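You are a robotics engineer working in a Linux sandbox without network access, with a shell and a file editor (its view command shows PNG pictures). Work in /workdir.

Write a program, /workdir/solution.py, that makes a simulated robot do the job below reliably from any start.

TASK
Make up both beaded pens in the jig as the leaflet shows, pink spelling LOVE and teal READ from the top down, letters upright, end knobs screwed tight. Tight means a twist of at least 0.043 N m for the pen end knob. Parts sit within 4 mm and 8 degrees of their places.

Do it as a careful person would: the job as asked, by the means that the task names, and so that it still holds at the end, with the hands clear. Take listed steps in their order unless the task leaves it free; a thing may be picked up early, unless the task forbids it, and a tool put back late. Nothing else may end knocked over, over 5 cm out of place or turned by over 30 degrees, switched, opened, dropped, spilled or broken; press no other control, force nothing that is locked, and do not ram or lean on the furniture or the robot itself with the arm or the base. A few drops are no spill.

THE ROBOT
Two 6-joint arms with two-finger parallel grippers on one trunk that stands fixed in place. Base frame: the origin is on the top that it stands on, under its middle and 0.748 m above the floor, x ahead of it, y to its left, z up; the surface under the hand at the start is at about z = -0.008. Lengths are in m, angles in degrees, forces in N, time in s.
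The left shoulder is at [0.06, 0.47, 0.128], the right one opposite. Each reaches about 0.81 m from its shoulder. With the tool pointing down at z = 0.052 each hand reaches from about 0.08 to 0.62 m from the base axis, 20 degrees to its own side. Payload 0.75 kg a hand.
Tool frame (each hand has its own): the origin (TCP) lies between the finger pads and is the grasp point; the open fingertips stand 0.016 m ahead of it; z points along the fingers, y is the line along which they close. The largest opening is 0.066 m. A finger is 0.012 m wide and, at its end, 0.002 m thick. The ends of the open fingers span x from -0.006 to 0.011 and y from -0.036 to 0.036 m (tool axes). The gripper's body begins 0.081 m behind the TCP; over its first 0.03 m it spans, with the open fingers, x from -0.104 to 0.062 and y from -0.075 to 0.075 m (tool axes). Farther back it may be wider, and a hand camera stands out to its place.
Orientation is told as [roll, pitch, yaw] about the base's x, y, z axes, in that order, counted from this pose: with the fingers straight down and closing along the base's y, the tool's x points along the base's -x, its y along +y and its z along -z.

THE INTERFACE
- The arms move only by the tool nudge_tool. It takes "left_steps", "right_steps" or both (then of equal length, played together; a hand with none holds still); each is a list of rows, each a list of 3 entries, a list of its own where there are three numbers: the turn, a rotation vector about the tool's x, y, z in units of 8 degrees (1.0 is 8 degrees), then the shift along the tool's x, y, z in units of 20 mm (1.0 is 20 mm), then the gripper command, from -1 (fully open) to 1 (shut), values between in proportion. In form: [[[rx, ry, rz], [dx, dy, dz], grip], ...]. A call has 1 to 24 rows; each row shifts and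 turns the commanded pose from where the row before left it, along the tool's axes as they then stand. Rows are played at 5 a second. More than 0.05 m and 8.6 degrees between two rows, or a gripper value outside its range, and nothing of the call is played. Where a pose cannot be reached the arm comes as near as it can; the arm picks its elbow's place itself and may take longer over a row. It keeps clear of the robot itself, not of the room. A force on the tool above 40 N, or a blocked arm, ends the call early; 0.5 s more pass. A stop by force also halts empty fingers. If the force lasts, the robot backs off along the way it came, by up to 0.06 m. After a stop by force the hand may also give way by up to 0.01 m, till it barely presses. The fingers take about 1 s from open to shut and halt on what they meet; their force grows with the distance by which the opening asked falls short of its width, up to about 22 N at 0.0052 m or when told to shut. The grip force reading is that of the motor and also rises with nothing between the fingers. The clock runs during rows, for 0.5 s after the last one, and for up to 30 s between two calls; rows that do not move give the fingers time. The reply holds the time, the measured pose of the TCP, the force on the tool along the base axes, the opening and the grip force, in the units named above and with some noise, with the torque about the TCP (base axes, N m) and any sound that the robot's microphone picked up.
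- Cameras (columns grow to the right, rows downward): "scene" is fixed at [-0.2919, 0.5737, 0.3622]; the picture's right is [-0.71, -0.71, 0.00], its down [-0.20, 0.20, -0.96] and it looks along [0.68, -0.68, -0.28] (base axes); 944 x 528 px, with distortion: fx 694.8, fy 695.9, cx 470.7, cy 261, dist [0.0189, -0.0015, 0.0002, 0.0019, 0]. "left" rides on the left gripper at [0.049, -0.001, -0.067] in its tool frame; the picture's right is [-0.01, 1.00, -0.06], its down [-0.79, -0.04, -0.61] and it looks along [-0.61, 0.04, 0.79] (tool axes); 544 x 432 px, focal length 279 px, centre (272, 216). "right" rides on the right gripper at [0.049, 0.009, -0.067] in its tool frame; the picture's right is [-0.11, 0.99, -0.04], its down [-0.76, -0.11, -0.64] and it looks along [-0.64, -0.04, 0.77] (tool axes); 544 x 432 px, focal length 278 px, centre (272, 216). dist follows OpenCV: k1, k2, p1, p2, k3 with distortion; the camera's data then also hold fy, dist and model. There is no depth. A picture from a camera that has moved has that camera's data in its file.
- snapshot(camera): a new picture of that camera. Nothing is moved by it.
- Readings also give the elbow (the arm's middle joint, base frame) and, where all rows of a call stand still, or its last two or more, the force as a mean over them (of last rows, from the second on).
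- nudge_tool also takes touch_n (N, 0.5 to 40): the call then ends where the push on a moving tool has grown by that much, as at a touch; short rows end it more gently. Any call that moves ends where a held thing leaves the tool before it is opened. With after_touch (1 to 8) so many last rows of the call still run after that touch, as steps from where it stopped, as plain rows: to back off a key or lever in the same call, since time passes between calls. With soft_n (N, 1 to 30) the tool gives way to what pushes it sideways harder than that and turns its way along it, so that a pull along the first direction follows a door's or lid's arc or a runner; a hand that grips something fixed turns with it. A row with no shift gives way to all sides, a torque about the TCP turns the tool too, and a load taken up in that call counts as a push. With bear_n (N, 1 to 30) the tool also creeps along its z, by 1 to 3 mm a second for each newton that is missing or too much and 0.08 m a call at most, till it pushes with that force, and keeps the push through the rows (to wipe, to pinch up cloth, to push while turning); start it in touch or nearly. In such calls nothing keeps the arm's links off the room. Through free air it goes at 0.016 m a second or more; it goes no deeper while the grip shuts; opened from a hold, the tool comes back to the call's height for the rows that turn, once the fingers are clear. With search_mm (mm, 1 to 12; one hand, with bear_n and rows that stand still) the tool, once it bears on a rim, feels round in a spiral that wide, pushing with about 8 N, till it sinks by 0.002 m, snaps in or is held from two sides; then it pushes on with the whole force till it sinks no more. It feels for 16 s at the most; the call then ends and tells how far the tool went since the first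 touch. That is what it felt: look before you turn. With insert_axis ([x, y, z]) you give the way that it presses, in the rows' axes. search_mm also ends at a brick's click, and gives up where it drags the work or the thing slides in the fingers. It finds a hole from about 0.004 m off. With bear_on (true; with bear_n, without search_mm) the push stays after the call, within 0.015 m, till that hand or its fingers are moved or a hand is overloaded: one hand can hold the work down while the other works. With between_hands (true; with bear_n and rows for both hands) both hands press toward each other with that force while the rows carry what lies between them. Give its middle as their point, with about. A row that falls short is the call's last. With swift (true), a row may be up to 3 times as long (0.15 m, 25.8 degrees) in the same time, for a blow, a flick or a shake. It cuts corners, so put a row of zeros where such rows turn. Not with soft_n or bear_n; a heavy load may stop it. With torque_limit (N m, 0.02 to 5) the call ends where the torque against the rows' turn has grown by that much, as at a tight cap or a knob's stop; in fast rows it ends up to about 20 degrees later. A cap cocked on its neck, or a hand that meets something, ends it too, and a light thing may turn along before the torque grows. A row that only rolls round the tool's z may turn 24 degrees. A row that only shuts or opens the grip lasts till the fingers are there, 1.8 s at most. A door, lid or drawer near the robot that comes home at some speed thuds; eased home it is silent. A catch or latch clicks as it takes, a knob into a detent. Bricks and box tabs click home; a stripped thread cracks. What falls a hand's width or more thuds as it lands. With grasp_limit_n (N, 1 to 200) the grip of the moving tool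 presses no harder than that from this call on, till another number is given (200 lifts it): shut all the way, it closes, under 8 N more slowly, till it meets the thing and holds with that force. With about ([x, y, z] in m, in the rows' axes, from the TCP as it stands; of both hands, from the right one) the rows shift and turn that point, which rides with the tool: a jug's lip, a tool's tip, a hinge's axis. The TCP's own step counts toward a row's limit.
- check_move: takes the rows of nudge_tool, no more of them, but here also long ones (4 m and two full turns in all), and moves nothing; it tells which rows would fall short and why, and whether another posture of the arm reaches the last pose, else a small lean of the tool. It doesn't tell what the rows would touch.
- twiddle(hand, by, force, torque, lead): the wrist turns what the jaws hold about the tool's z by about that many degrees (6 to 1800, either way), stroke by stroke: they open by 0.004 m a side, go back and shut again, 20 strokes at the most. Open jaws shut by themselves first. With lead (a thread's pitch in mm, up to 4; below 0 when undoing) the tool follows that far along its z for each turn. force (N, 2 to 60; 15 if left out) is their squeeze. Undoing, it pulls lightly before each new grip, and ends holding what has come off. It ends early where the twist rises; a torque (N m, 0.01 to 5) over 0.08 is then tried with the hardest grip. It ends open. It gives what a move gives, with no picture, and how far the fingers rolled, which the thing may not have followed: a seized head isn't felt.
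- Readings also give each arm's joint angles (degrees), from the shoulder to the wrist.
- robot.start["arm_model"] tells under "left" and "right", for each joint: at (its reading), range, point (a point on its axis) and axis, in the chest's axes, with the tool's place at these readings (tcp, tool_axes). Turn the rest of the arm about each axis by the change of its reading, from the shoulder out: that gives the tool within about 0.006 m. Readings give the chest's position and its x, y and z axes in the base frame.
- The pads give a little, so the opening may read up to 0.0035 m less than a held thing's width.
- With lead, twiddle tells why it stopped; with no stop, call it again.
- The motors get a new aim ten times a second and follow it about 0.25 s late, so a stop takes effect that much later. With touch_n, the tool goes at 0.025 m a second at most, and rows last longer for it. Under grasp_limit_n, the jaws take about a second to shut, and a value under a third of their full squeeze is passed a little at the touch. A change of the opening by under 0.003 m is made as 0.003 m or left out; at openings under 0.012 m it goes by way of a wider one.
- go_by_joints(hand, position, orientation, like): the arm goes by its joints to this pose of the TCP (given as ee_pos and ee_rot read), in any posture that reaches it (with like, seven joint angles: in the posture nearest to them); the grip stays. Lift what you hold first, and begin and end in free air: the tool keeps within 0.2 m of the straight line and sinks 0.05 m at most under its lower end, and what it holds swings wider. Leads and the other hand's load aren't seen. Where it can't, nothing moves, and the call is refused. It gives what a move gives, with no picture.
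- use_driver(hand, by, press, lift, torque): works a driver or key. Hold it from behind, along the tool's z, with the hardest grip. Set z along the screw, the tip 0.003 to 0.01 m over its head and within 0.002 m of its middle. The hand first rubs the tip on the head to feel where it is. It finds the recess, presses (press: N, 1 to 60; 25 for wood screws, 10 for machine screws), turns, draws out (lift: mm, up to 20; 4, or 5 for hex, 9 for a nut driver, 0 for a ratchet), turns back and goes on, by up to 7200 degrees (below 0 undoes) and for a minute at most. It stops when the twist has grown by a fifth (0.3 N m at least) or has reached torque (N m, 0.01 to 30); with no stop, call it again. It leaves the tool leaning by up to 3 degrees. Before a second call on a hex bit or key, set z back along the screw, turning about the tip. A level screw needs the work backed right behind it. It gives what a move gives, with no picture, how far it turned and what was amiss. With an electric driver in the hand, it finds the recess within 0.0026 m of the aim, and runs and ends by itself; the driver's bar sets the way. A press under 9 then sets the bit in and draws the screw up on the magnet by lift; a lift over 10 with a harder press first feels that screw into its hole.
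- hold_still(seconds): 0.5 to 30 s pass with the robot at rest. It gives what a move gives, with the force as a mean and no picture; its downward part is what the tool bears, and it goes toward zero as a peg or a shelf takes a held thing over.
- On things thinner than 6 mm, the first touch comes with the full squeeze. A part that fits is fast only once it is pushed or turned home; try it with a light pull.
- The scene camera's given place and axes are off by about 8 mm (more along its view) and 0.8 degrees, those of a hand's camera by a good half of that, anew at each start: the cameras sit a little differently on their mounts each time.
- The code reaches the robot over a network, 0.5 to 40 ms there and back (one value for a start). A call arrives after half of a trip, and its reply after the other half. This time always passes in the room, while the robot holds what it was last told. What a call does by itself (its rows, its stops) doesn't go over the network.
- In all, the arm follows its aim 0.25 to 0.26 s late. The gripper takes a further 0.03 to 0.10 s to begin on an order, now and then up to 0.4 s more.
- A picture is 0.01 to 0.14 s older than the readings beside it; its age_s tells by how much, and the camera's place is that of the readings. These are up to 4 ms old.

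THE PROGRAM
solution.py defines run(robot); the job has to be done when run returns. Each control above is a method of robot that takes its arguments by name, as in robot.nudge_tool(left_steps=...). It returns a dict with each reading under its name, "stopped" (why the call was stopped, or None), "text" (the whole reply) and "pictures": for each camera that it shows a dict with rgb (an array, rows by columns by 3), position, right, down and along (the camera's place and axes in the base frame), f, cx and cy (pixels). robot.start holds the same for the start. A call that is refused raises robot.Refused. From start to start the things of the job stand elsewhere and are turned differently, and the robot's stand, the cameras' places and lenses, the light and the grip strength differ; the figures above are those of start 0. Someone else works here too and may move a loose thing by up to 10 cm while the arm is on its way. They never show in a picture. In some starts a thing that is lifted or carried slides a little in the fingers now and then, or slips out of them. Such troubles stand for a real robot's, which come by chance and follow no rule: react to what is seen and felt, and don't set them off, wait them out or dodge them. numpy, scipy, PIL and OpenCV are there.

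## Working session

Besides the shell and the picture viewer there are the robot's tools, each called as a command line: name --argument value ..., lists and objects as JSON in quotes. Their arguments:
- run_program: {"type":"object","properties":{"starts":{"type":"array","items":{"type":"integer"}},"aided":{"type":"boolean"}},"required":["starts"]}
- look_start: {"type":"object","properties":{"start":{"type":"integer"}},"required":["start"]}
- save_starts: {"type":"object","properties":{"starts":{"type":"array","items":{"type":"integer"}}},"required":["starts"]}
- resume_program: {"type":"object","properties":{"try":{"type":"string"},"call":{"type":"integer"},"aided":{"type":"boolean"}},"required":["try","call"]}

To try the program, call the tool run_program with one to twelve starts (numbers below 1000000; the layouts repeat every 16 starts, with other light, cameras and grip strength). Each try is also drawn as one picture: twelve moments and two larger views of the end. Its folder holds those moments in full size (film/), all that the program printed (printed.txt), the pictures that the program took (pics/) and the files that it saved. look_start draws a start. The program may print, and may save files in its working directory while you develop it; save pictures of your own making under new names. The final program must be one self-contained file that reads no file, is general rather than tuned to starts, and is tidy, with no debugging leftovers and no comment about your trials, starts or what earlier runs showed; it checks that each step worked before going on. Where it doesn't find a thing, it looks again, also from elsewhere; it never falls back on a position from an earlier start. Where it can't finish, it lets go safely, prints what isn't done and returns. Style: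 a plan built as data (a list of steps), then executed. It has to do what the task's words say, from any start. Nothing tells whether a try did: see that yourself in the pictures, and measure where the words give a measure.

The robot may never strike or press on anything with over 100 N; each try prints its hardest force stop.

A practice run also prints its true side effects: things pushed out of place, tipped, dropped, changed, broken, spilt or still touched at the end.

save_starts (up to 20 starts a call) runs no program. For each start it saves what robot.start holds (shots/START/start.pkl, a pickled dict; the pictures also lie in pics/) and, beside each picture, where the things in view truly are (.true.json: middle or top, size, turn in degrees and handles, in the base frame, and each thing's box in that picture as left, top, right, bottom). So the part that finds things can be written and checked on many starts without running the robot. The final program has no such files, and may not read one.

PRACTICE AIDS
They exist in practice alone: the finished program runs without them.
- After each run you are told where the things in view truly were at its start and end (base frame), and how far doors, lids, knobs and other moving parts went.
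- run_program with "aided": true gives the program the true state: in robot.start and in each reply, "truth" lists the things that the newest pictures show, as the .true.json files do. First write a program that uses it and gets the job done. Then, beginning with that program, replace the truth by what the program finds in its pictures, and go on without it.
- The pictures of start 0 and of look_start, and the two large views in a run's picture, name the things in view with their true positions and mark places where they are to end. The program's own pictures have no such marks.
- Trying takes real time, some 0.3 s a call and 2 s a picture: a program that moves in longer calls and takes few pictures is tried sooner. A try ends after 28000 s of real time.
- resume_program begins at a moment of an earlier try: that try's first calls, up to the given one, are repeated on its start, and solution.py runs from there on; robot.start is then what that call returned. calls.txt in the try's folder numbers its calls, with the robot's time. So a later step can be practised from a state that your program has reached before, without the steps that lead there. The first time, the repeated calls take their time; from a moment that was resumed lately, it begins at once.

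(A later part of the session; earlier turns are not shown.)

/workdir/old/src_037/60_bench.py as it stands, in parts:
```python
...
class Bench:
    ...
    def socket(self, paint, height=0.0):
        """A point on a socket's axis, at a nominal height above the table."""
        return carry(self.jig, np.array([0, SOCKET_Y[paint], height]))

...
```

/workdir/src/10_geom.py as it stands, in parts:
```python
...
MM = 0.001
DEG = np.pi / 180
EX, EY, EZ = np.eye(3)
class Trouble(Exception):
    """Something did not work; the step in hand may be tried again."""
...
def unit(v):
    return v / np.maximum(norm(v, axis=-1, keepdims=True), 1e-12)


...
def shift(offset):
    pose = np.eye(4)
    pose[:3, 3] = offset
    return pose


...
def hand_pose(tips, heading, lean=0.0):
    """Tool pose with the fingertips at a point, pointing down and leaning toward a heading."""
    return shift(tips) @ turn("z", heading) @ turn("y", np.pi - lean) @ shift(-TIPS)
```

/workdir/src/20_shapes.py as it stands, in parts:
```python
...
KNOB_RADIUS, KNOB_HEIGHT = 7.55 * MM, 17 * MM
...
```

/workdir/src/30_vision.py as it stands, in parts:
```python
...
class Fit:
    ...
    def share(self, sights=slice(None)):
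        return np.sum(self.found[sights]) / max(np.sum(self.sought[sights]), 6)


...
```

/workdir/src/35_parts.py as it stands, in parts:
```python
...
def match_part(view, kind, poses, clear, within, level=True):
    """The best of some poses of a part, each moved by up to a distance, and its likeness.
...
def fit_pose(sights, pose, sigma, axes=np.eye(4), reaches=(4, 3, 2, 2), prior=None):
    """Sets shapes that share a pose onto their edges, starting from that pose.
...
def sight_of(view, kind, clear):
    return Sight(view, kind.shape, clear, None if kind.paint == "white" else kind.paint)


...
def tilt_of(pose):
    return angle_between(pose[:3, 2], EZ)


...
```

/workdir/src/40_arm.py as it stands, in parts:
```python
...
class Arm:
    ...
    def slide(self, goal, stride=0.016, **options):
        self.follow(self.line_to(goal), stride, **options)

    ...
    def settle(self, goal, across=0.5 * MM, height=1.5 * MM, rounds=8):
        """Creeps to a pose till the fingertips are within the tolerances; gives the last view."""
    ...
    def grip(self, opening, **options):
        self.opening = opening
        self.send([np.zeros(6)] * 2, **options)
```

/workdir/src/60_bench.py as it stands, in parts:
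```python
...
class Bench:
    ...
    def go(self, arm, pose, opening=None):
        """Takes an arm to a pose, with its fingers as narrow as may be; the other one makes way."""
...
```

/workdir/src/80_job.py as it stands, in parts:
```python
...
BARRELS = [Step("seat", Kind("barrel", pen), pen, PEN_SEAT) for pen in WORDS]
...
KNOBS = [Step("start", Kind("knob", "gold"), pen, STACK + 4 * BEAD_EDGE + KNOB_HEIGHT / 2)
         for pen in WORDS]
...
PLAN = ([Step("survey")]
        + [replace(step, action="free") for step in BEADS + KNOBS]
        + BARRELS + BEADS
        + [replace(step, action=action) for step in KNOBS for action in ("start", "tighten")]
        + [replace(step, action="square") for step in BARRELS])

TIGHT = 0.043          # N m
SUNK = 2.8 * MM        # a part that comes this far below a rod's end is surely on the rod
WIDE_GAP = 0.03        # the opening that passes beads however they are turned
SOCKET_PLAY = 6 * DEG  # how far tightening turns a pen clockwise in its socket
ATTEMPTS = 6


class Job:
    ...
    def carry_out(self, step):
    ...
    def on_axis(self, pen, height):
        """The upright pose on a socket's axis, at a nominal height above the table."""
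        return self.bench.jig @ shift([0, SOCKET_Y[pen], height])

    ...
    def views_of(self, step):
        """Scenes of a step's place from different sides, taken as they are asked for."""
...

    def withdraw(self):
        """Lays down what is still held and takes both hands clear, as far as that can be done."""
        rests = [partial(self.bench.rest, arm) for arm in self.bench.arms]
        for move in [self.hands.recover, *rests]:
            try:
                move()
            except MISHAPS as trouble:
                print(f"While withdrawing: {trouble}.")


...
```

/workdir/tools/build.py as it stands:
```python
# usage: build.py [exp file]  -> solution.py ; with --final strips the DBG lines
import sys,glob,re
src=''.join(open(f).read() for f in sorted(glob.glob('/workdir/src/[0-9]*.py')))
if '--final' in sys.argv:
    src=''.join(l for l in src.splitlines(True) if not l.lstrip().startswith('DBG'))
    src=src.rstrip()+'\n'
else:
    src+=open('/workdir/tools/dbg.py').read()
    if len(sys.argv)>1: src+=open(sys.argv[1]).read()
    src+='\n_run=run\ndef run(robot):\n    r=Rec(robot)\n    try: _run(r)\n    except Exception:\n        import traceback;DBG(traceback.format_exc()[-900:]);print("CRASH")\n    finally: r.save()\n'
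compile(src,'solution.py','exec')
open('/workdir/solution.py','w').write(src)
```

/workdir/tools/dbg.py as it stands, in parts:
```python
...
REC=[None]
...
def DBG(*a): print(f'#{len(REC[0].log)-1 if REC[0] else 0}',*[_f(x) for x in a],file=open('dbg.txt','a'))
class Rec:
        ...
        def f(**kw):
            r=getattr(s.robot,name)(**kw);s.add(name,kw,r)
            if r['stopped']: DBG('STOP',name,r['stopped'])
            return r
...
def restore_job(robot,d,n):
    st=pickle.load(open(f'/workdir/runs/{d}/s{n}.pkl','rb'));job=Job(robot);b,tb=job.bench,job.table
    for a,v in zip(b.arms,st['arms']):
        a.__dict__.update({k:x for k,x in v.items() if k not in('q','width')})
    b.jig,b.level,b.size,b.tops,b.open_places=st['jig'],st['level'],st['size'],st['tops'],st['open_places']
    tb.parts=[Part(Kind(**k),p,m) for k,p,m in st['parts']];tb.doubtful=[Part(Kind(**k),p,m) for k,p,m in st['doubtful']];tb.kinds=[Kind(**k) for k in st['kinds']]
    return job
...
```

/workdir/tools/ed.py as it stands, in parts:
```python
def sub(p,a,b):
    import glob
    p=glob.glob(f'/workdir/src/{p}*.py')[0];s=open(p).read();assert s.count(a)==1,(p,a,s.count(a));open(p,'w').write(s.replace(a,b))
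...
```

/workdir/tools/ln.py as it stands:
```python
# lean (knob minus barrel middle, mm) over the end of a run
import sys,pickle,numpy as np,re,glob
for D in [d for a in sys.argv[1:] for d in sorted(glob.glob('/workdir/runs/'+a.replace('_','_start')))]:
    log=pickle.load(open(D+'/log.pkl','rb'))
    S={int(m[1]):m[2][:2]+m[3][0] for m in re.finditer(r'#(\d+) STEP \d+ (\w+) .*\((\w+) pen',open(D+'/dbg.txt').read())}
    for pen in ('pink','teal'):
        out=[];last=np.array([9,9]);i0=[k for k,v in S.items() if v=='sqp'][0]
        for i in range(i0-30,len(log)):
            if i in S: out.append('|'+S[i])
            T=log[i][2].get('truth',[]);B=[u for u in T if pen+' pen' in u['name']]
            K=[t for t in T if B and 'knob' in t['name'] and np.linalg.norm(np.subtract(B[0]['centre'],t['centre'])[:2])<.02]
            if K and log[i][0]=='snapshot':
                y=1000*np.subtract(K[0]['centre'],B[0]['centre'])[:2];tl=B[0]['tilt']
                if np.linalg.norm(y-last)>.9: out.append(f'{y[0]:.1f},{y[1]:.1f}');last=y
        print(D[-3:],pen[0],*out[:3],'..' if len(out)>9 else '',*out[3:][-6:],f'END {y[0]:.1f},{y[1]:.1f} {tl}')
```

```bash
cd /workdir && cat src/70_hands.py; python tools/ln.py '039_*'; grep -h "STEP 2[56]" runs/039_start*/dbg.txt; for d in runs/039_start*; do tail -1 $d/calls.txt; done
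```

```text
# ---------------------------------------------------------------- taking and holding

GAP = 0.026            # the opening with which a part is taken and left
FLATS = 11.75 * MM     # a smaller opening holds a barrel by its flats, not by its corners
EASY = 12              # the strain up to which a hold is used without looking for another way
SAME_GRASP = np.repeat([8 * MM, 20 * DEG], 3)
LEANS = {"bead": (25, 35, 15, 42, 5, -15, -30), "knob": (15, 25, 5, 35, 42, -15, -30),
         "barrel": (-30, -36, -20, -10, 5)}
# Opening and offset along the pads (mm), skew and sideways cant (degrees), and what a pinch costs.
PINCHES = [(26, 0, 0, 0, 0), (21, 0, 0, 0, 2), (21, 2.5, 0, 0, 4), (21, -2.5, 0, 0, 4),
           (23, 0, 15, 0, 6), (23, 0, -15, 0, 6)]
ROUGH_PINCHES = [(21 + min(abs(skew), 30) / 6 + abs(cant) / 8, 0, skew, cant,
                  4 + (abs(skew) + abs(cant)) / 7)
                 for skew in (0, 15, -15, 30, -30, 45) for cant in (0, 15, -15, 28, -28)]
ROUGH_PINCHES += [(22, offset, 0, 0, 3) for offset in (12, -12, 24)]


def grasps(part, rough):
    """Ways to pinch a resting part: tool pose, the part's pose once pinched, opening and cost."""
    form, size = part.kind.form, norm(part.pose[:3, 2])
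    along = heading_of(part.pose[:, 2 if on_side(part.pose) else 0])
    step = {"bead": 90, "knob": 30, "barrel": 360}[form]
    if on_side(part.pose):
        step = max(step, 180) // (1 + rough)
    point = part.place - 2 * MM * EZ * (form != "bead")
    for opening, offset, skew, cant, cost in PINCHES + ROUGH_PINCHES * rough:
        if (skew and form != "bead") or (abs(offset) > 5 and form != "barrel"):
            continue
        aligned = shift(part.place) @ turn("z", skew * DEG) @ shift(-part.place) @ part.pose
        for rank, lean in enumerate(LEANS[form]):
            for heading in along + DEG * (skew + np.arange(0, 360, step)):
                tool = (shift(point) @ turn("z", heading) @ turn("x", cant * DEG)
                        @ hand_pose(offset * MM * EX, 0, lean * DEG))
                yield tool, part.pose if rough else aligned, opening * MM * size, cost + 0.4 * rank


@dataclass
class Target:
    """Where a part is to go."""
    goals: object           # gives the part's possible poses there for its pose in the hand
    rise: float             # the height from which it is lowered
    pen: str = None         # the pen that the fingers then straddle
    rough: bool = False     # whether any pinch will do, however the part sits in it


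@dataclass
class Hold:
    """A part in a hand (or to be taken by it), with the pose at which it is to be left."""
    arm: Arm
    part: Part
    opening: float
    grasp: np.ndarray       # the tool's pose in the resting part's frame
    in_hand: np.ndarray     # the part's pose in the tool's frame
    target: Target
    goal: np.ndarray
    strain: float
    lodges: float = -np.inf     # below this height the part is on a rod or in a socket
    by_flats: bool = False      # whether a barrel has rolled off its corners in the fingers

    @property
    def pose(self):
        return self.arm.pose @ self.in_hand

    @property
    def firm(self):
        return 9 * MM < self.arm.width < (22 if self.target.rough else 18) * MM

    def tool_for(self, pose, rise=0.0):
        return shift(rise * EZ) @ pose @ inv(self.in_hand)


class Hands:
    """Chooses an arm and a grasp for a part, takes it and keeps an eye on it."""

    def __init__(self, bench, table):
        self.bench, self.table, self.hold = bench, table, None
        self.failed_grasps = []

    def strain(self, arm, poses, things, opening=GAP, astride=None):
        """How awkward these tool poses are for an arm; infinite where one can't be taken."""
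        postures = []
        for pose in poses:
            postures.append(arm.joints_for(pose))
            if joint_room(postures[-1]) < 1 * DEG:
                return np.inf
        room = self.bench.room(arm, np.array(postures), -2 * MM, things, opening, astride).min()
        if room < -1 * MM:
            return np.inf
        stretch = max(60 * DEG - min(q[2] for q in postures), 0)
        return (8 * MM / (room + 1.5 * MM) + 20 * DEG / min(map(joint_room, postures))
                + 6 * stretch + abs(postures[0][3]) + 0.3 * abs(postures[0][5]))

    def strain_at(self, arm, tool, target, things=None):
        """The strain of coming down to a tool pose at a target and drawing back from it."""
        poses = [shift(target.rise * EZ) @ tool, tool, tool @ shift(-target.rise * EZ)]
        return self.strain(arm, poses, things, GAP, target.pen)

    def easiest_goal(self, arm, in_hand, target, things):
        """The strain and pose of the best way for a part so held to come down on a target."""
        choices = [(self.strain_at(arm, goal @ inv(in_hand), target, things), goal)
                   for goal in target.goals(in_hand)]
        return min([(np.inf, None)] + choices, key=lambda choice: choice[0])

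    def choose(self, part, target, limit=np.inf):
        """The easiest hold that brings a part to a target, or None."""
        things, best = self.table.things(part, target.rough), None
        for grasp, arm in itertools.product(grasps(part, target.rough), self.bench.arms):
            tool, pinched, opening, cost = grasp
            if cost < limit:
                cost += 5 * sum(norm(pose_error(tool, failed) / SAME_GRASP) < 1
                                for failed in self.failed_grasps)
                way_in = [tool @ shift(-back * EZ) for back in (0, 0.012, 0.025, 0.05)]
                cost += self.strain(arm, way_in + [shift(0.012 * EZ) @ tool], things, opening)
            if cost < limit:
                in_hand = inv(tool) @ pinched
                strain, goal = self.easiest_goal(arm, in_hand, target, things)
                if cost + strain < limit:
                    limit = cost + strain
                    best = Hold(arm, part, opening, inv(part.pose) @ tool, in_hand, target, goal,
                                limit)
        return best

    def put_down_at(self, spot, part):
        """The target of leaving a part at a spot: upright, or on its side if it is upside down."""
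        wanted = 90 * DEG * (part.kind.form == "barrel" or tilt_of(part.pose) > 135 * DEG)

        def goals(in_hand):
            lean = min(DEG * np.arange(-34, 45, 2), key=lambda lean: abs(
                tilt_of(hand_pose(spot, 0, lean) @ in_hand) - wanted))
            for heading in DEG * np.arange(0, 360, 30):
                pose = hand_pose(spot, heading, lean) @ in_hand
                pose[2, 3] += spot[2] - carry(pose, part.kind.shape.corners)[:, 2].min()
                if abs(tilt_of(pose) - wanted) < 17 * DEG:
                    yield pose

        return Target(goals, 0.04)

    def moved_to(self, spot, part):
        """The target of leaving a part at a spot the way up that it is."""
        goals = turn("z", DEG * np.arange(0, 360, 30)) @ part.pose
        goals[:, :3, 3] = spot - (part.kind.shape.corners @ part.pose[2, :3]).min() * EZ
        return Target(lambda in_hand: goals, 0.04, rough=True)

    def can_lift(self, part, limit, rough=False):
        where_it_is = Target(lambda in_hand: [part.pose], 0.012, rough=rough)
        return self.choose(part, where_it_is, limit) is not None

    def choose_relay(self, part, target, limit=np.inf):
        """A hold that moves a part to a spot from where it can go to its target, or None."""
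        fallback, spots = None, list(itertools.islice(self.table.free_spots(), 25))
        for spot in spots * self.can_lift(part, min(2 * limit, 25)):
            hold = self.choose(part, self.put_down_at(spot, part), limit)
            if hold:
                heading = heading_of(hold.tool_for(hold.goal)[:, 1])
                upright = lying(part.kind, spot, heading, 0, spot[2], self.bench.size)
                left = Part(part.kind, hold.goal if on_side(hold.goal) else upright, 1)
                if self.choose(left, target, EASY):
                    return hold
            fallback = fallback or hold
        for spot in spots * (not fallback and self.can_lift(part, 2 * limit, rough=True)):
            fallback = fallback or self.choose(part, self.moved_to(spot, part), limit)
        return fallback

    def take(self, hold):
        """Closes in on a part, looking as it goes, and lifts it."""
        arm, part = hold.arm, hold.part
        DBG("take", part.kind, arm.hand, hold.opening, arm.joints_for(part.pose @ hold.grasp) / DEG, arm.joints_for(hold.tool_for(hold.goal)) / DEG, hold.strain)
        self.failed_grasps.append(part.pose @ hold.grasp)
        self.bench.go(arm, part.pose @ hold.grasp @ shift(-0.05 * EZ), hold.opening)
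        scenes = []
        for back in (0.022, 0):
            view, clear = self.table.scene(arm.look(), part.place)
            if showing([(view, clear)], part.kind, part.pose):
                mark, pose = judge(view, part.kind, [part.pose], clear, 8 * MM)
                if mark < 0.45:
                    raise Trouble(f"the {part.kind} is no longer where it was")
                part.pose = pose
                scenes.append((view, clear))
                self.table.measure(part, scenes)
                DBG("  close in", mark, part.place)
            tool = part.pose @ hold.grasp @ shift(-back * EZ)
            arm.slide(tool @ shift(-3 * MM * EZ))
            arm.settle(tool, *((1.5 * MM, 3 * MM) if back else (0.8 * MM, 1 * MM)))
        self.hold = hold
        arm.grip(0, grasp_limit_n=200)
        hold.in_hand = inv(arm.pose) @ tool @ hold.in_hand
        hold.in_hand[1, 3] = 0
        self.table.parts.remove(part)
        arm.load = np.c_[part.balls(hold.in_hand)]
        self.feel(hold)
        arm.slide(shift(0.012 * EZ) @ arm.pose, 0.008)
        arm.slide(arm.pose @ shift(-0.045 * EZ))
        self.watch(hold, fresh=True)
        self.failed_grasps.pop()

    def feel(self, hold):
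        if not hold.firm:
            raise Trouble(f"the {hold.part.kind} is not in the fingers")
        hold.part.pose = hold.pose

    def watch(self, hold, view=None, fresh=False):
        """Measures how the part sits in the fingers now; tells whether it has slid."""
        self.feel(hold)
        if hold.target.rough:
            return False
        arm, kind = hold.arm, hold.part.kind
        if kind.form == "barrel" and hold.by_flats != (arm.width < FLATS * self.bench.size):
            hold.in_hand, hold.by_flats = hold.in_hand @ turn("z", 30 * DEG), not hold.by_flats
            DBG("  watch ROLLED", arm.width / MM)
            self.aim_anew(hold)
            return True
        view = view or arm.look()
        clear, before, tool = view.clear(), hold.pose, arm.pose
        pivot = frame(before[:3, 3], before[:3, 2], np.cross(tool[:3, 1], before[:3, 2]))
        sway, least = (2, 2.0) if kind.form == "barrel" else (0.1, 1.4)

        def fitted(swing, within=8 * MM):
            guess = pivot @ turn("y", swing * DEG) @ inv(pivot) @ before
            _, guess = match_part(view, kind, [guess], clear, within, level=False)
            found, fit = fit_pose([sight_of(view, kind, clear)], guess, [1, 0.5, 1, sway, 5, 0.01],
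                                  pivot, (6, 4, 3, 2, 2), before)
            return fit.share() - 0.1 * bool(swing), found

        fits = [fitted(0)]
        if fits[0][0] < 0.65:
            fits += [fitted(0, 0), *map(fitted, (-8, 8, -18, 18, -30, 30))]
        share, pose = max(fits, key=lambda fit: fit[0])
        ends = np.outer(np.percentile(kind.shape.corners[:, 2], (0, 100)), EZ)
        moved = norm(view.pixels(carry(pose, ends)) - view.pixels(carry(before, ends)), axis=1)
        slid = moved.max() > least
        DBG("  watch", "SLID" * int(slid), arm.width / MM, share, hold.in_hand[:3, 3] / MM, moved, tool[:3, :3].T @ pose_error(pose, before)[:3] / MM, tool[:3, :3].T @ pose_error(pose, before)[3:] / DEG) if slid or fresh or share < 0.6 else 0
        if share > 0.35 and (slid or fresh):
            hold.in_hand = inv(tool) @ pose
        if hold.target.pen and share < 0.35:
            raise Trouble(f"the {kind} sits badly in the fingers")
        if not arm.reaches(hold.tool_for(hold.goal, hold.target.rise)):
            self.aim_anew(hold)
        return slid

    def aim_anew(self, hold):
        """Picks the goal that suits a part after it has moved in the fingers."""
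        _, hold.goal = self.easiest_goal(hold.arm, hold.in_hand, hold.target, self.table.things())
        if hold.goal is None:
            raise Trouble(f"the {hold.part.kind} has turned too far in the fingers")

    def lower(self, hold, goal, stride, push=6):
        """Lowers the part to a pose, or till it bears on something."""
        arm, start = hold.arm, hold.pose[:3, 3] - goal[:3, 3]
        free, slack = arm.force[2], np.r_[0.4 * MM, 0.4 * MM, 1 * MM, np.full(3, 1 * DEG)]
        DBG; trace = []
        for _ in range(6 + int(2 * start[2] / stride)):
            short = hold.pose[2, 3] - goal[2, 3]
            DBG; trace.append(f"{short / MM:.1f}/{norm(hold.pose[:2, 3] - goal[:2, 3] - start[:2] * short / start[2]) / MM:.1f}/{arm.force[2] - free:.0f}")
            if short < 0.6 * MM or arm.force[2] - free > push:
                break
            share_left = max(short - stride, 0) / start[2]
            arm.correct(hold.tool_for(shift(start * share_left) @ goal), slack)
        DBG("  lower", *trace)
        self.feel(hold)

    def let_go(self, hold):
        self.hold, hold.arm.load = None, hold.arm.load[:0]
        hold.arm.grip(GAP)

    def release(self, hold, back):
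        self.let_go(hold)
        hold.arm.slide(hold.arm.pose @ shift(-back * EZ), 0.01)

    def put_down(self, hold):
        """Leaves the held part on the table at its goal."""
        self.bench.go(hold.arm, hold.tool_for(hold.goal, 0.04))
        self.watch(hold)
        hold.arm.slide(hold.tool_for(hold.goal, 6 * MM), 0.01)
        self.lower(hold, hold.goal, 2 * MM)
        self.table.parts.append(hold.part)
        self.release(hold, 0.05)

    def relay(self, part, target, limit=np.inf):
        """Moves a part to a handier spot; tells whether that could be done within a strain."""
        hold = self.choose_relay(part, target, limit)
        if hold:
            self.take(hold)
            self.put_down(hold)
        return hold is not None

    def fetch(self, kind, target):
        """Takes a part so that it can go to a target, first moving it if that is easier."""
        for relays_left in reversed(range(5)):
            part = self.table.find(kind, lambda part: self.choose(part, target, EASY) is None)
            hold = self.choose(part, target)
            strain = hold.strain if hold else np.inf
            if strain < EASY or not (relays_left and self.relay(part, target, strain - 5)):
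                break
        if not hold:
            raise Trouble(f"no hand gets at the {kind} the right way")
        self.take(hold)
        return hold

    def recover(self):
        """Frees the working arm and lays down what it holds, or notes where that has fallen."""
        hold, bench = self.hold, self.bench
        if hold and not (hold.firm and hold.pose[2, 3] > hold.lodges):
            self.let_go(hold)
            hold.part.pose = lying(hold.part.kind, hold.pose[:3, 3], 0, 0, bench.level, bench.size)
            self.table.doubtful.insert(0, hold.part)
        for arm in bench.arms:
            bench.back_off(arm)
        if self.hold:
            for leave, spot in itertools.product((self.put_down_at, self.moved_to),
                                                 self.table.free_spots()):
                target = leave(spot, hold.part)
                _, goal = self.easiest_goal(hold.arm, hold.in_hand, target, self.table.things())
                if goal is not None:
                    hold.target, hold.goal, hold.lodges = target, goal, -np.inf
                    return self.put_down(hold)
            raise Trouble(f"there is no room to lay the {hold.part.kind} down")


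107 p 0.0,0.0 |sqp 0.0,1.0 .. 0.0,0.0 0.0,1.0 -1.0,1.0 0.0,1.0 |sqt -1.0,0.0 END -1.0,0.0 0
107 t 0.0,0.0 |sqp |sqt .. -1.0,0.0 0.0,0.0 -1.0,0.0 0.0,0.0 -1.0,0.0 0.0,1.0 END 0.0,1.0 1
108 p 0.0,0.0 |sqp 0.0,-1.0  0.0,-2.0 0.0,-1.0 |sqt END 0.0,-1.0 1
108 t 0.0,-1.0 |sqp 0.0,0.0 .. -1.0,0.0 1.0,0.0 0.0,0.0 1.0,0.0 0.0,1.0 0.0,0.0 END 0.0,0.0 0
109 p |sqp 0.0,0.0 1.0,0.0 .. 0.0,-1.0 0.0,0.0 3.0,-1.0 1.0,0.0 |sqt 2.0,-1.0 END 2.0,-1.0 1
109 t |sqp 0.0,0.0 |sqt .. 0.0,0.0 3.0,-1.0 0.0,0.0 1.0,0.0 0.0,0.0 1.0,0.0 END 1.0,0.0 1
110 p |sqp 0.0,0.0 0.0,1.0 .. 0.0,0.0 -1.0,0.0 0.0,-1.0 0.0,0.0 0.0,-1.0 |sqt END 0.0,-1.0 0
110 t |sqp 0.0,0.0 |sqt .. 0.0,0.0 -1.0,0.0 0.0,0.0 -1.0,0.0 0.0,0.0 -1.0,0.0 END -1.0,0.0 0
111 p |sqp 0.0,0.0 1.0,0.0 .. -1.0,0.0 0.0,1.0 0.0,0.0 1.0,0.0 0.0,0.0 |sqt END 0.0,0.0 0
111 t |sqp 0.0,0.0 |sqt .. 0.0,0.0 1.0,0.0 0.0,0.0 1.0,1.0 0.0,0.0 1.0,0.0 END 1.0,0.0 0
112 p |sqp 0.0,1.0 3.0,0.0 .. 0.0,1.0 1.0,1.0 1.0,0.0 0.0,-1.0 |sqt 2.0,-1.0 END 2.0,-1.0 2
112 t |sqp 0.0,0.0 |sqt .. 0.0,0.0 2.0,0.0 -1.0,0.0 1.0,0.0 0.0,0.0 2.0,0.0 END 2.0,0.0 1
113 p |sqp -1.0,0.0 0.0,0.0  -1.0,0.0 0.0,0.0 |sqt 1.0,-1.0 END 1.0,-1.0 0
113 t |sqp 0.0,1.0 |sqt .. 1.0,1.0 1.0,2.0 1.0,1.0 0.0,0.0 1.0,0.0 0.0,1.0 END 0.0,1.0 1
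115 p 0.0,0.0 |sqp 1.0,0.0  0.0,0.0 1.0,-1.0 0.0,0.0 |sqt END 0.0,0.0 0
115 t 1.0,0.0 |sqp |sqt .. 0.0,1.0 0.0,0.0 1.0,0.0 0.0,0.0 1.0,0.0 0.0,0.0 END 0.0,0.0 0
#1693 STEP 25 square the beads (pink pen)
#1783 STEP 26 square the beads (teal pen)
#1536 STEP 25 square the beads (pink pen)
#1611 STEP 26 square the beads (teal pen)
#1600 STEP 25 square the beads (pink pen)
#1705 STEP 26 square the beads (teal pen)
#1433 STEP 25 square the beads (pink pen)
#1542 STEP 26 square the beads (teal pen)
#1547 STEP 25 square the beads (pink pen)
#1644 STEP 26 square the beads (teal pen)
#1493 STEP 25 square the beads (pink pen)
#1578 STEP 26 square the beads (teal pen)
#1379 STEP 25 square the beads (pink pen)
#1465 STEP 26 square the beads (teal pen)
#1594 STEP 25 square the beads (pink pen)
#1664 STEP 26 square the beads (teal pen)
1887 2527.5 s nudge_tool
1715 2308.4 s nudge_tool
1807 2383.2 s nudge_tool
1624 2203.9 s nudge_tool
1744 2332.1 s nudge_tool
1654 2295.1 s nudge_tool
1554 1970.0 s nudge_tool
1756 2217.2 s nudge_tool
```

```bash
cd /workdir && cat tools/ed.py && cat tools/lib.py && python - <<'E'
import pickle,numpy as np,collections
for s in (107,109,112):
    log=pickle.load(open(f'runs/039_start{s}/log.pkl','rb'))
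    D=collections.defaultdict(list)
    for n,kw,r in log:
        for h in ('left','right'):
            if h+'_steps' in kw:
                g=kw[h+'_steps'][-1][2];o=round((1-g)/2*66,1)
                D[h,o].append(r[h+'_gripper_width']*1000)
    print(s,{k:(round(np.median(v),2),round(np.std(v),2)) for k,v in sorted(D.items()) if 0<k[1]<31})
print([t for t in log[1735][2].get('truth',[])][:3] or [ (i,n) for i,(n,_,_) in enumerate(log)][-12:])
E
```

```text
def sub(p,a,b):
    import glob
    p=glob.glob(f'/workdir/src/{p}*.py')[0];s=open(p).read();assert s.count(a)==1,(p,a,s.count(a));open(p,'w').write(s.replace(a,b))
def span(p,a,b,new):
    """replace from the start of a up to the start of b (b None: to the end)"""
    import glob
    p=glob.glob(f'/workdir/src/{p}*.py')[0];s=open(p).read();assert s.count(a)==1,(p,a,s.count(a));i=s.index(a);j=len(s) if b is None else s.index(b,i);open(p,'w').write(s[:i]+new+s[j:])
import glob,pickle,time,sys,os
exec(''.join(open(f).read() for f in sorted(glob.glob('/workdir/src/[0-9]*.py'))))
np.set_printoptions(suppress=True,linewidth=200)
class Fake:
    def __init__(s,L): s.start=L[0];s.cur=L[0]
    def snapshot(s,camera): return s.cur
def montage(ims,cols,out='/workdir/v/a.png'):
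    H=max(i.shape[0] for i in ims);W=max(i.shape[1] for i in ims)
    ims=[np.pad(i,((0,H-i.shape[0]),(0,W-i.shape[1]),(0,0))) for i in ims]
    while len(ims)%cols: ims.append(ims[0]*0)
    cv2.imwrite(out,np.vstack([np.hstack(ims[i:i+cols]) for i in range(0,len(ims),cols)]))
def _f(a):
    if isinstance(a,(float,np.floating)): return f'{a:.3f}'.rstrip('0')
    if isinstance(a,np.ndarray): return '['+' '.join(_f(x) for x in a.ravel().astype(float))+']'
    if isinstance(a,(list,tuple)): return '('+' '.join(_f(x) for x in a)+')'
    return str(a)
def DBG(*a): print(*[_f(x) for x in a])
class Run:
    """offline replay of a recorded run"""
    def __init__(s,d,state='state.pkl'):
        d=d if os.path.isdir(d) else '/workdir/runs/'+d
        s.dir=d;s.log=pickle.load(open(d+'/log.pkl','rb'))
        files=sorted(glob.glob(d+'/pics/*.png'),key=lambda f:int(os.path.basename(f).split('_')[0]))
        s.snaps=[i for i,l in enumerate(s.log) if l[0]=='snapshot']
        s.file=dict(zip(s.snaps,files[-len(s.snaps):]))
        s.start=s.log[0][2];s.queue=[1,2];s.bench=b=Bench(s)
        if os.path.exists(d+'/'+state):
            s.state=st=pickle.load(open(d+'/'+state,'rb'))
            for a,v in zip(b.arms,st['arms']): a.__dict__.update(v)
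            b.jig,b.level,b.size=st['jig'],st['level'],st['size']
    def snapshot(s,camera):
        i=s.queue.pop(0);p=dict(s.log[i][2]['pictures'][camera]);p['rgb']=cv2.imread(s.file[i])[...,::-1].copy()
        return {'pictures':{camera:p}}
    def hand(s,i): return s.log[i][1]['camera']
    def view(s,i):
        a=s.bench.arms[s.hand(i)=='right']
        j=max(k for k in range(i) if 'left_ee_pos' in s.log[k][2]);a.note(s.log[j][2]);s.queue=[i];v=a.look();v.truth=s.log[i][2].get('truth',[]);v.i=i;return v
def draw(v,items=(),scale=1,box=None):
    """items: (shape, base pose) ; returns bgr image turned upright"""
    im=np.clip(v.rgb[...,::-1],0,255).astype(np.uint8)
    x0,y0=0,0
    if box is not None:
        c,r=box;x0,y0=int(c[0]-r),int(c[1]-r);im=np.pad(im,((400,400),(400,400),(0,0)))[max(y0+400,0):max(y0+400,0)+2*r,max(x0+400,0):max(x0+400,0)+2*r]
    im=cv2.resize(im,None,fx=scale,fy=scale,interpolation=cv2.INTER_CUBIC)
    for sh,P in items:
        if isinstance(sh,np.ndarray): px=v.pixels(carry(P,sh.reshape(-1,3)))
        else:
            C=inv(v.pose)@P;pts,_,_,w=sh.outline(inv(C)[:3,3]);px=v.project(carry(C,pts[w>0]))
        for p in px:
            u,w=np.round((p-[x0,y0]+.5)*scale-.5).astype(int)
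            if 0<=u<im.shape[1]-1 and 0<=w<im.shape[0]-1: im[w:w+1+(scale>1),u:u+1+(scale>1)]=(0,255,0)
    return im[::-1,::-1].copy()
LET=dict(red='L',orange='O',purple='V',white='E',blue='R',yellow='A',green='D')
def kind_of(t):
    c=t['name'].split()[0]
    return Kind('knob','gold') if 'knob' in t['name'] else Kind('bead',c,LET[c]) if 'bead' in t['name'] else Kind('barrel',c) if 'barrel' in t['name'] else None
KINDS=[Kind('barrel','pink'),Kind('barrel','teal')]+[Kind('bead',c,l) for c,l in LET.items()]+[Kind('bead','white','E')]+[Kind('knob','gold')]*2
def layout(s):
    jig,T=pickle.load(open('/workdir/tools/layouts.pkl','rb'))[s]
    if s==14: jig[:2]=.37,-.11
    if s==4: jig[3]=-.11
    b=Bench(Fake([pickle.load(open(f'/workdir/shots/{s}/start.pkl','rb'))]));b.jig,b.level,b.size=jig_pose(jig),jig[2],jig[4]
    tb=Table(b,KINDS);rest=[t for t in T if 'rest' in t['name']][0]
    for t in T:
        k=kind_of(t)
        if not k: continue
        if k.form=='barrel':
            h=wrap(rest['yaw']+90,180)-90;P=lying(k,t['centre'],h*DEG,90*DEG,b.level+.011,b.size)@shift(-.0265*EZ)
        else: P=lying(k,t['centre'],t['yaw']*DEG,0,b.level,b.size)
        tb.parts.append(Part(k,P,1))
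    return b,tb
def load_state(d,name='state.pkl'):
    R=Run(d,name);b=R.bench;st=R.state;b.tops=st['tops'];tb=Table(b,KINDS);tb.parts=[Part(Kind(**k),p,m) for k,p,m in st['parts']]
    b.open_places=st.get('open_places',b.open_places)
    return R,b,tb
def why(b,tb,part,n=8):
    rows=[]
    for arm,(tool,rank) in itertools.product(b.arms,grasps(part,False)):
        way=[tool,tool@shift(-.025*EZ),tool@shift(-.05*EZ),shift(.01*EZ)@tool];q=np.array([arm.joints_for(p) for p in way])
        jr=min(map(joint_room,q))/DEG;r0=b.room(arm,q,-2*MM,None,GAP)/MM;r1=b.room(arm,q,-2*MM,tb.things(but=part),GAP)/MM
        rows.append((min(jr-1,r1.min()-2),arm.hand,round(heading_of(-tool[:,0])/DEG),rank,jr,r0,r1))
    for r in sorted(rows,key=lambda r:-r[0])[:n]: DBG(*r)
107 {('left', 19.5): (np.float64(19.0), np.float64(0.0)), ('left', 24.1): (np.float64(23.9), np.float64(0.37)), ('left', 26.0): (np.float64(25.9), np.float64(0.2)), ('left', 30.0): (np.float64(30.1), np.float64(0.13)), ('right', 24.1): (np.float64(23.9), np.float64(0.06)), ('right', 26.0): (np.float64(25.75), np.float64(0.2)), ('right', 30.0): (np.float64(30.1), np.float64(0.18))}
109 {('left', 26.0): (np.float64(25.9), np.float64(0.32)), ('left', 26.1): (np.float64(26.5), np.float64(0.22)), ('left', 30.0): (np.float64(30.2), np.float64(0.24)), ('right', 26.0): (np.float64(26.1), np.float64(0.16)), ('right', 26.1): (np.float64(26.1), np.float64(0.04)), ('right', 30.0): (np.float64(30.3), np.float64(0.07))}
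112 {('left', 25.2): (np.float64(25.3), np.float64(0.29)), ('left', 26.0): (np.float64(26.25), np.float64(0.31)), ('left', 30.0): (np.float64(29.8), np.float64(0.17)), ('right', 25.2): (np.float64(25.5), np.float64(0.19)), ('right', 26.0): (np.float64(26.4), np.float64(0.29)), ('right', 30.0): (np.float64(29.8), np.float64(0.29))}Traceback (most recent call last):
  File "<stdin>", line 11, in <module>
IndexError: list index out of range
```

```bash
cd /workdir && python - <<'E'
exec(open('/workdir/tools/ed.py').read())
sub('80','''        + [replace(step, action="square") for step in BARRELS])
''','''        + [replace(step, action="square") for step in BARRELS]
        + [replace(step, action="centre") for step in KNOBS])
''')
sub('80','''ATTEMPTS = 6
''','''CENTRED = 1.8 * MM     # how far from its socket's axis a finished pen's knob may be left
ATTEMPTS = 6
''')
sub('80','''    def withdraw(self):
''','''    def off_axis(self, step):
        """The level offset of a step's part from its socket's axis, seen from three sides."""
        place, sights, guesses = self.on_axis(step.pen, step.height), [], []
        for view, clear in itertools.islice(self.views_of(step), 3):
            sights.append(sight_of(view, step.kind, clear))
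            guesses.append(match_part(view, step.kind, [place], clear, 6 * MM, level=False)[1])
        fits = [fit_pose(sights, guess, [4, 4, 1, 0.5, 0.5, 0.01], prior=place)
                for guess in guesses]
        pose, fit = max(fits, key=lambda fit: fit[1].share())
        DBG("  off axis", (pose - place)[:3, 3] / MM, len(sights), *[f.share() for _, f in fits], true_knob(self.bench, step.pen))
        if fit.share() < 0.4:
            raise Trouble("it is not seen in its place")
        return (pose - place)[:3, 3] * [1, 1, 0]

    def centre(self, step):
        """Stands a pen upright in its socket's play, between fingers that just clear its knob."""
        offset = self.off_axis(step)
        if norm(offset) < CENTRED:
            return
        tips, ways = self.on_axis(step.pen, step.height - 3 * MM)[:3, 3], []
        for arm, lean, heading in itertools.product(self.bench.arms, (0, 15, 30, 42),
                                                    range(0, 360, 15)):
            tool = hand_pose(tips, heading * DEG, lean * DEG)
            away = tool @ shift(-0.03 * EZ)
            strain = self.hands.strain(arm, [tool, away], None, WIDE_GAP, step.pen)
            ways.append((strain - 30 * abs(unit(offset) @ tool[:3, 1]), arm, tool, away))
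        strain, arm, tool, away = min(ways, key=lambda way: way[0])
        DBG("  centre", arm.hand, strain, abs(unit(offset) @ tool[:3, 1]), tilt_of(tool) / DEG)
        if strain == np.inf:
            raise Trouble("no hand gets at it")
        self.bench.go(arm, away, WIDE_GAP)
        arm.slide(tool, 0.008)
        arm.settle(tool, 0.4 * MM, 1 * MM)
        for clearance in (5 * MM, 1 * MM):
            arm.grip(2 * KNOB_RADIUS * self.bench.size + clearance)
        arm.grip(WIDE_GAP)
        arm.slide(away, 0.008)
        if norm(self.off_axis(step)) > CENTRED:
            raise Trouble("the pen still leans")

    def withdraw(self):
''')
E
cat >> tools/dbg.py <<'E'
def true_knob(b,pen):
    if 'truth' not in b.robot.start: return ''
    T=[t for t in REC[0].truth if norm(np.array(t['centre'][:2])-b.socket(pen)[:2])<.02 and 'bead' not in t['name']]
    return ' '.join(f"{t['name'][-4:]}:{np.round((np.array(t['centre'])-b.socket(pen))[:2]/MM,1)}/{t['tilt']}" for t in T)
E
cat > exp/e16.py <<'E'

def tip_over(job,step,heading):
    b=job.bench;d=np.array([np.cos(heading),np.sin(heading),0]);tips=job.on_axis(step.pen,step.height-3*MM)[:3,3];ways=[]
    for arm,lean,h in itertools.product(b.arms,(0,15,30,42),range(0,360,15)):
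        tool=hand_pose(tips,h*DEG,lean*DEG);tool=shift(4.5*MM*tool[:3,1]*np.sign(d@tool[:3,1]))@tool;away=tool@shift(-.03*EZ)
        ways.append((job.hands.strain(arm,[tool,away],None,WIDE_GAP,step.pen)-30*abs(d@tool[:3,1]),arm,tool,away))
    _,arm,tool,away=min(ways,key=lambda w:w[0])
    b.go(arm,away,WIDE_GAP);arm.slide(tool,.008);arm.settle(tool,.5*MM,1*MM);arm.grip(2*KNOB_RADIUS*b.size+1*MM);arm.grip(WIDE_GAP);arm.slide(away,.008)
    DBG('TIPPED',step.pen,heading/DEG)
def lean_trials(job,headings):
    for h in headings:
        for step in PLAN[-2:]:
            tip_over(job,step,h*DEG)
            try: job.carry_out(step)
            except Trouble as t: DBG('FAILED',t)
    job.withdraw()
E
cat exp/e16.py > exp/e17.py; cat >> exp/e17.py <<'E'
def run(robot):
    job=restore_job(robot,'039_start112',26)
    for step in PLAN[-2:]: job.carry_out(step)
    lean_trials(job,(0,100,225))
E
python tools/build.py exp/e17.py
```

```text
(no output)
```

resume_program --try "039_start112" --call 1654 --aided true

```text
start 112: the program ran to its end; ended at 3073 s after 546 calls; force stops 0; side effects: none; picture: runs/042_start112/film.png
truly, at the start (base frame, m): pink pen barrel middle [0.219, 0.216, 0.009], turned 60.0 degrees; white letter bead middle [0.416, -0.089, -0.001], turned 51.0 degrees; purple letter bead middle [0.395, 0.001, -0.001], turned -97.0 degrees; orange letter bead middle [0.423, -0.21, -0.001], turned -150.0 degrees; red letter bead middle [0.253, 0.038, -0.001], turned 59.0 degrees; teal pen barrel middle [0.264, 0.192, 0.009], turned 60.0 degrees; green letter bead middle [0.319, -0.296, -0.001], turned -31.0 degrees; yellow letter bead middle [0.438, -0.115, -0.001], turned -24.0 degrees; white letter bead middle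 [0.353, -0.2, -0.001], turned 82.0 degrees; blue letter bead middle [0.264, -0.013, -0.001], turned 2.0 degrees; pen end knob middle [0.407, 0.035, 0.0], turned -68.0 degrees; pen end knob middle [0.398, 0.183, 0.0], turned -37.0 degrees; leaflet middle [0.589, 0.005, 0.122], turned -93.0 degrees; pen rest middle [0.251, 0.221, -0.001], turned -119.0 degrees; flower type block middle [0.286, 0.389, 0.003], turned -103.0 degrees; letter b type block middle [0.359, 0.414, 0.004], turned -97.0 degrees
truly, at the end (base frame, m): pink pen barrel middle [0.349, 0.001, 0.08], turned -89.0 degrees; white letter bead middle [0.351, -0.08, 0.126], turned 179.0 degrees; purple letter bead middle [0.349, 0.001, 0.112], turned -91.0 degrees; orange letter bead middle [0.349, 0.001, 0.126], turned -1.0 degrees; red letter bead middle [0.349, 0.001, 0.141], turned 89.0 degrees; teal pen barrel middle [0.351, -0.08, 0.08], turned -29.0 degrees; green letter bead middle [0.351, -0.08, 0.097], turned 91.0 degrees; yellow letter bead middle [0.351, -0.08, 0.112], turned 179.0 degrees; white letter bead middle [0.349, 0.001, 0.097], turned 89.0 degrees; blue letter bead middle [0.351, -0.08, 0.141], turned 88.0 degrees; pen end knob middle [0.349, 0.001, 0.157], turned -127.0 degrees; pen end knob middle [0.351, -0.08, 0.157], turned 144.0 degrees; letter l type block middle [0.213, 0.482, 0.003], turned -83.0 degrees; letter x type block middle [0.21, 0.539, 0.003], turned -41.0 degrees; letter s type block middle [0.281, 0.471, 0.004], turned -63.0 degrees; letter i type block middle [0.282, 0.561, 0.004], turned -100.0 degrees
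centre the gold knob (pink pen): the pen still leans
centre the gold knob (teal pen): the pen still leans
centre the gold knob (pink pen): the pen still leans
centre the gold knob (teal pen): the pen still leans
centre the gold knob (teal pen): the pen still leans
centre the gold knob (teal pen): the pen still leans
```

```bash
cd /workdir && cat runs/042_start112/dbg.txt
```

```text
#10   off axis [3.534 -0.643 0.759] 3 0.74 0.733 0.681 rrel:[1.3 0.8]/2 knob:[ 3.3 -0.2]/2
#10   centre right -28.693 0.997 150.
#44   off axis [-1.65 -0.79 0.205] 3 0.76 0.757 0.761 rrel:[-1.7  1.8]/1 knob:[-2.7  0.8]/1
#44 TROUBLE centre the gold knob (pink pen) the pen still leans
#50   off axis [-1.712 -0.881 0.349] 3 0.806 0.811 0.807 rrel:[-1.7  1.8]/1 knob:[-2.7  0.8]/1
#50   centre left -29.26 0.999 150.
#68   off axis [-0.194 0.51 0.51] 3 0.781 0.781 0.776 rrel:[0.3 1.8]/0 knob:[0.3 1.8]/0
#74   off axis [2.075 1.087 1.01] 3 0.779 0.756 0.786 rrel:[0.7 2.2]/1 knob:[2.7 2.2]/1
#74   centre left -28.698 0.999 138.
#93   off axis [1.399 1.621 0.833] 3 0.76 0.746 0.772 rrel:[0.7 2.2]/1 knob:[1.7 2.2]/1
#93 TROUBLE centre the gold knob (teal pen) the pen still leans
#99   off axis [1.268 1.827 0.891] 3 0.75 0.721 0.767 rrel:[0.7 2.2]/1 knob:[1.7 2.2]/1
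#99   centre right -28.32 0.997 180.
#133   off axis [0.89 -1.089 0.073] 3 0.787 0.782 0.777 rrel:[-0.3  1.2]/1 knob:[0.7 1.2]/1
#145 TIPPED pink 0.
#152   off axis [4.38 0.442 0.509] 3 0.688 0.667 0.46 rrel:[1.3 1.8]/2 knob:[4.3 1.8]/2
#152   centre left -28.668 0.995 150.
#171   off axis [1.69 -0.852 0.47] 3 0.739 0.752 0.751 rrel:[0.3 0.8]/1 knob:[2.3 0.8]/1
#171 TROUBLE centre the gold knob (pink pen) the pen still leans
#177   off axis [1.687 -0.585 0.617] 3 0.739 0.737 0.747 rrel:[0.3 0.8]/1 knob:[2.3 0.8]/1
#203 TIPPED teal 0.
#210   off axis [3.548 -0.948 0.296] 3 0.761 0.664 0.77 rrel:[1.7 1.2]/2 knob:[3.7 1.2]/2
#210   centre right -29.147 1. 165.
#241   off axis [1.786 -0.993 0.253] 3 0.774 0.765 0.772 rrel:[0.7 1.2]/1 knob:[1.7 1.2]/1
#241 TROUBLE centre the gold knob (teal pen) the pen still leans
#247   off axis [1.629 -0.899 0.267] 3 0.787 0.779 0.786 rrel:[0.7 1.2]/1 knob:[1.7 1.2]/1
#247   centre right -29.314 1. 165.
#278   off axis [2.02 -0.482 0.169] 3 0.757 0.747 0.755 rrel:[0.7 1.2]/1 knob:[1.7 1.2]/1
#278 TROUBLE centre the gold knob (teal pen) the pen still leans
#284   off axis [1.955 -0.222 0.192] 3 0.726 0.732 0.734 rrel:[0.7 1.2]/1 knob:[1.7 1.2]/1
#284   centre right -28.815 0.989 165.
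#299   off axis [0.397 0.107 0.231] 3 0.739 0.729 0.739 rrel:[-0.3  2.2]/0 knob:[0.7 2.2]/0
#322 TIPPED pink 100.
#329   off axis [2.025 3.986 0.46] 3 0.8 0.455 0.501 rrel:[0.3 3.8]/2 knob:[1.3 5.8]/2
#329   centre left -28.81 0.999 150.
#353   off axis [-0.33 -0.036 0.418] 3 0.738 0.739 0.742 rrel:[-0.7  1.8]/0 knob:[-0.7  0.8]/0
#375 TIPPED teal 100.
#382   off axis [-0.575 4.451 0.12] 3 0.746 0.756 0.706 rrel:[-0.3  3.2]/2 knob:[-0.3  6.2]/2
#382   centre right -28.73 0.991 165.
#413   off axis [1.937 1.817 0.242] 3 0.767 0.722 0.767 rrel:[0.7 2.2]/1 knob:[1.7 3.2]/1
#413 TROUBLE centre the gold knob (teal pen) the pen still leans
#419   off axis [2.01 1.777 0.089] 3 0.778 0.722 0.778 rrel:[0.7 2.2]/1 knob:[1.7 3.2]/1
#419   centre right -28.372 0.998 180.
#438   off axis [1.211 0.356 0.079] 3 0.76 0.754 0.761 rrel:[0.7 2.2]/0 knob:[0.7 2.2]/0
#456 TIPPED pink 225.
#463   off axis [-3.378 -2.281 0.418] 3 0.7 0.667 0.596 rrel:[-1.7  0.8]/2 knob:[-3.7 -1.2]/2
#463   centre left -29.22 0.998 150.
#492   off axis [-0.44 0.646 0.432] 3 0.705 0.715 0.708 rrel:[-0.7  1.8]/0 knob:[-0.7  1.8]/0
#518 TIPPED teal 225.
#525   off axis [-2.488 -2.27 -0.168] 3 0.668 0.442 0.478 rrel:[-1.3  1.2]/2 knob:[-3.3 -0.8]/2
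#525   centre right -28.397 0.999 180.
#544   off axis [-0.224 -0.081 0.246] 3 0.76 0.76 0.759 rrel:[-0.3  2.2]/0 knob:[-0.3  2.2]/0
```

```bash
cd /workdir && python - <<'E'
import pickle,numpy as np
log=pickle.load(open('runs/042_start112/log.pkl','rb'))
st=pickle.load(open('runs/039_start112/s26.pkl','rb'));print(st['size'],15.1*st['size'])
for i,(n,kw,r) in enumerate(log):
    for h in ('left','right'):
        if h+'_steps' in kw:
            g=kw[h+'_steps'][-1][2];o=round((1-g)/2*66,1)
            if o<18: print(i,h,o,round(log[i-1][2][h+'_gripper_width']*1000,1),round(r[h+'_gripper_width']*1000,1),r[h+'_gripper_force'],r[h+'_ft_force'])
log=pickle.load(open('runs/039_start112/log.pkl','rb'))
print([ (round(r[h+'_gripper_width']*1000,1)) for n,kw,r in log for h in ('left','right') if h+'_steps' in kw and kw.get('grasp_limit_n')==20])
E
```

```text
0.9691972280964211 14.634878144255957
35 right 15.6 19.6 15.6 0.0 [-1.4, -1.4, 0.4]
59 left 15.6 19.6 15.6 0.0 [-1.0, 1.7, 0.2]
84 left 15.6 19.6 15.6 0.1 [-1.3, 3.8, -0.8]
124 right 15.6 19.6 15.6 0.2 [2.6, 2.2, -0.5]Traceback (most recent call last):
  File "<stdin>", line 8, in <module>
KeyError: 'left_gripper_width'
```

```bash
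cd /workdir && python - <<'E'
import pickle,numpy as np
for s in (107,109,110,112,113):
    log=pickle.load(open(f'runs/039_start{s}/log.pkl','rb'))
    st=pickle.load(open(f'runs/039_start{s}/s26.pkl','rb'))
    print(round(15.1*st['size'],2),[ (round(r[h+'_gripper_width']*1000,1)) for n,kw,r in log for h in ('left','right') if h+'_steps' in kw and kw.get('grasp_limit_n')==20])
log=pickle.load(open('runs/042_start112/log.pkl','rb'))
for i,(n,kw,r) in list(enumerate(log))[20:45]+list(enumerate(log))[255:275]:
    K=[t['centre'][:2] for t in r.get('truth',[]) if 'knob' in t['name']]
    print(i,n[:4],[round((1-kw[h+'_steps'][-1][2])*33,1) for h in ('left','right') if h+'_steps' in kw],K if n=='snapshot' else '',end=' | ')
E
```

```text
14.0 [13.9, 13.6, 13.6, 13.6, 13.6, 13.6, 13.8, 13.8, 13.6, 14.2, 14.3, 14.2, 14.2, 14.0, 13.5, 13.6, 13.6, 13.6, 13.6, 13.6, 13.6, 13.6, 13.6, 13.6, 13.9, 13.6]
15.15 [15.3, 15.3, 14.8, 15.5, 15.3, 15.0, 15.3, 15.0, 15.3, 15.3, 15.1, 15.3, 15.2, 15.1, 15.3, 15.0, 15.2, 15.2, 15.1, 15.1, 15.0, 15.0, 15.0, 15.0, 15.0, 15.3]
13.97 [14.0, 13.6, 13.6, 13.6, 13.6, 13.6, 13.6, 14.0, 14.0, 14.3, 13.6, 13.6, 13.6, 13.6, 13.6, 13.6]
14.63 [15.0, 14.3, 14.8, 14.8, 14.3, 15.0, 14.6, 14.6, 15.0, 14.6, 14.5, 15.0, 14.6, 15.0, 14.3, 14.3, 14.5, 14.3, 14.5, 14.5, 14.5]
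15.64 [16.0, 16.0, 16.0, 15.7, 15.4, 15.1, 15.4, 15.4, 15.4, 15.4, 15.4, 15.4, 15.4]
20 nudg [30.0]  | 21 snap [] [[0.353, -0.001], [0.354, -0.08]] | 22 nudg [30.0]  | 23 snap [] [[0.353, -0.001], [0.354, -0.08]] | 24 nudg [30.0]  | 25 snap [] [[0.353, -0.001], [0.354, -0.08]] | 26 nudg [30.0]  | 27 snap [] [[0.353, -0.001], [0.354, -0.08]] | 28 nudg [30.0]  | 29 snap [] [[0.353, -0.001], [0.354, -0.08]] | 30 nudg [30.0]  | 31 snap [] [[0.353, -0.001], [0.354, -0.08]] | 32 nudg [30.0]  | 33 snap [] [[0.353, -0.001], [0.354, -0.08]] | 34 nudg [19.6]  | 35 nudg [15.6]  | 36 nudg [30.0]  | 37 nudg [30.0]  | 38 nudg [30.0]  | 39 nudg [50.0]  | 40 snap [] [[0.347, 0.0], [0.354, -0.08]] | 41 nudg [50.0]  | 42 snap [] [[0.347, 0.0], [0.354, -0.08]] | 43 nudg [50.0]  | 44 snap [] [[0.347, 0.0], [0.354, -0.08]] | 255 snap [] [[0.352, 0.0], [0.353, -0.081]] | 256 nudg [30.0]  | 257 snap [] [[0.352, 0.0], [0.353, -0.081]] | 258 nudg [30.0]  | 259 snap [] [[0.352, 0.0], [0.353, -0.081]] | 260 nudg [30.0]  | 261 snap [] [[0.352, 0.0], [0.353, -0.081]] | 262 nudg [30.0]  | 263 snap [] [[0.352, 0.0], [0.353, -0.081]] | 264 nudg [30.0]  | 265 snap [] [[0.352, 0.0], [0.353, -0.081]] | 266 nudg [30.0]  | 267 snap [] [[0.352, 0.0], [0.353, -0.081]] | 268 nudg [19.6]  | 269 nudg [15.6]  | 270 nudg [30.0]  | 271 nudg [30.0]  | 272 nudg [30.0]  | 273 nudg [50.0]  | 274 snap [] [[0.352, 0.0], [0.353, -0.081]] | 
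```

```bash
cd /workdir && python - <<'E'
exec(open('/workdir/tools/ed.py').read())
sub('80','CENTRED = 1.8 * MM ','CENTRED = 2.3 * MM ')
sub('80','for clearance in (5 * MM, 1 * MM):','for clearance in (5 * MM, 0.8 * MM):')
E
python tools/build.py --final && cp -r src old/src_043 && md5sum solution.py && wc -l solution.py && awk 'length>100' solution.py; grep -n "DBG\|pickle\|open(\|truth" solution.py; python -m pyflakes solution.py 2>&1 | head
```

```text
04805f6ecb92f146ddd81457bdf9bb87  solution.py
2215 solution.py
python3.13: No module named pyflakes
```

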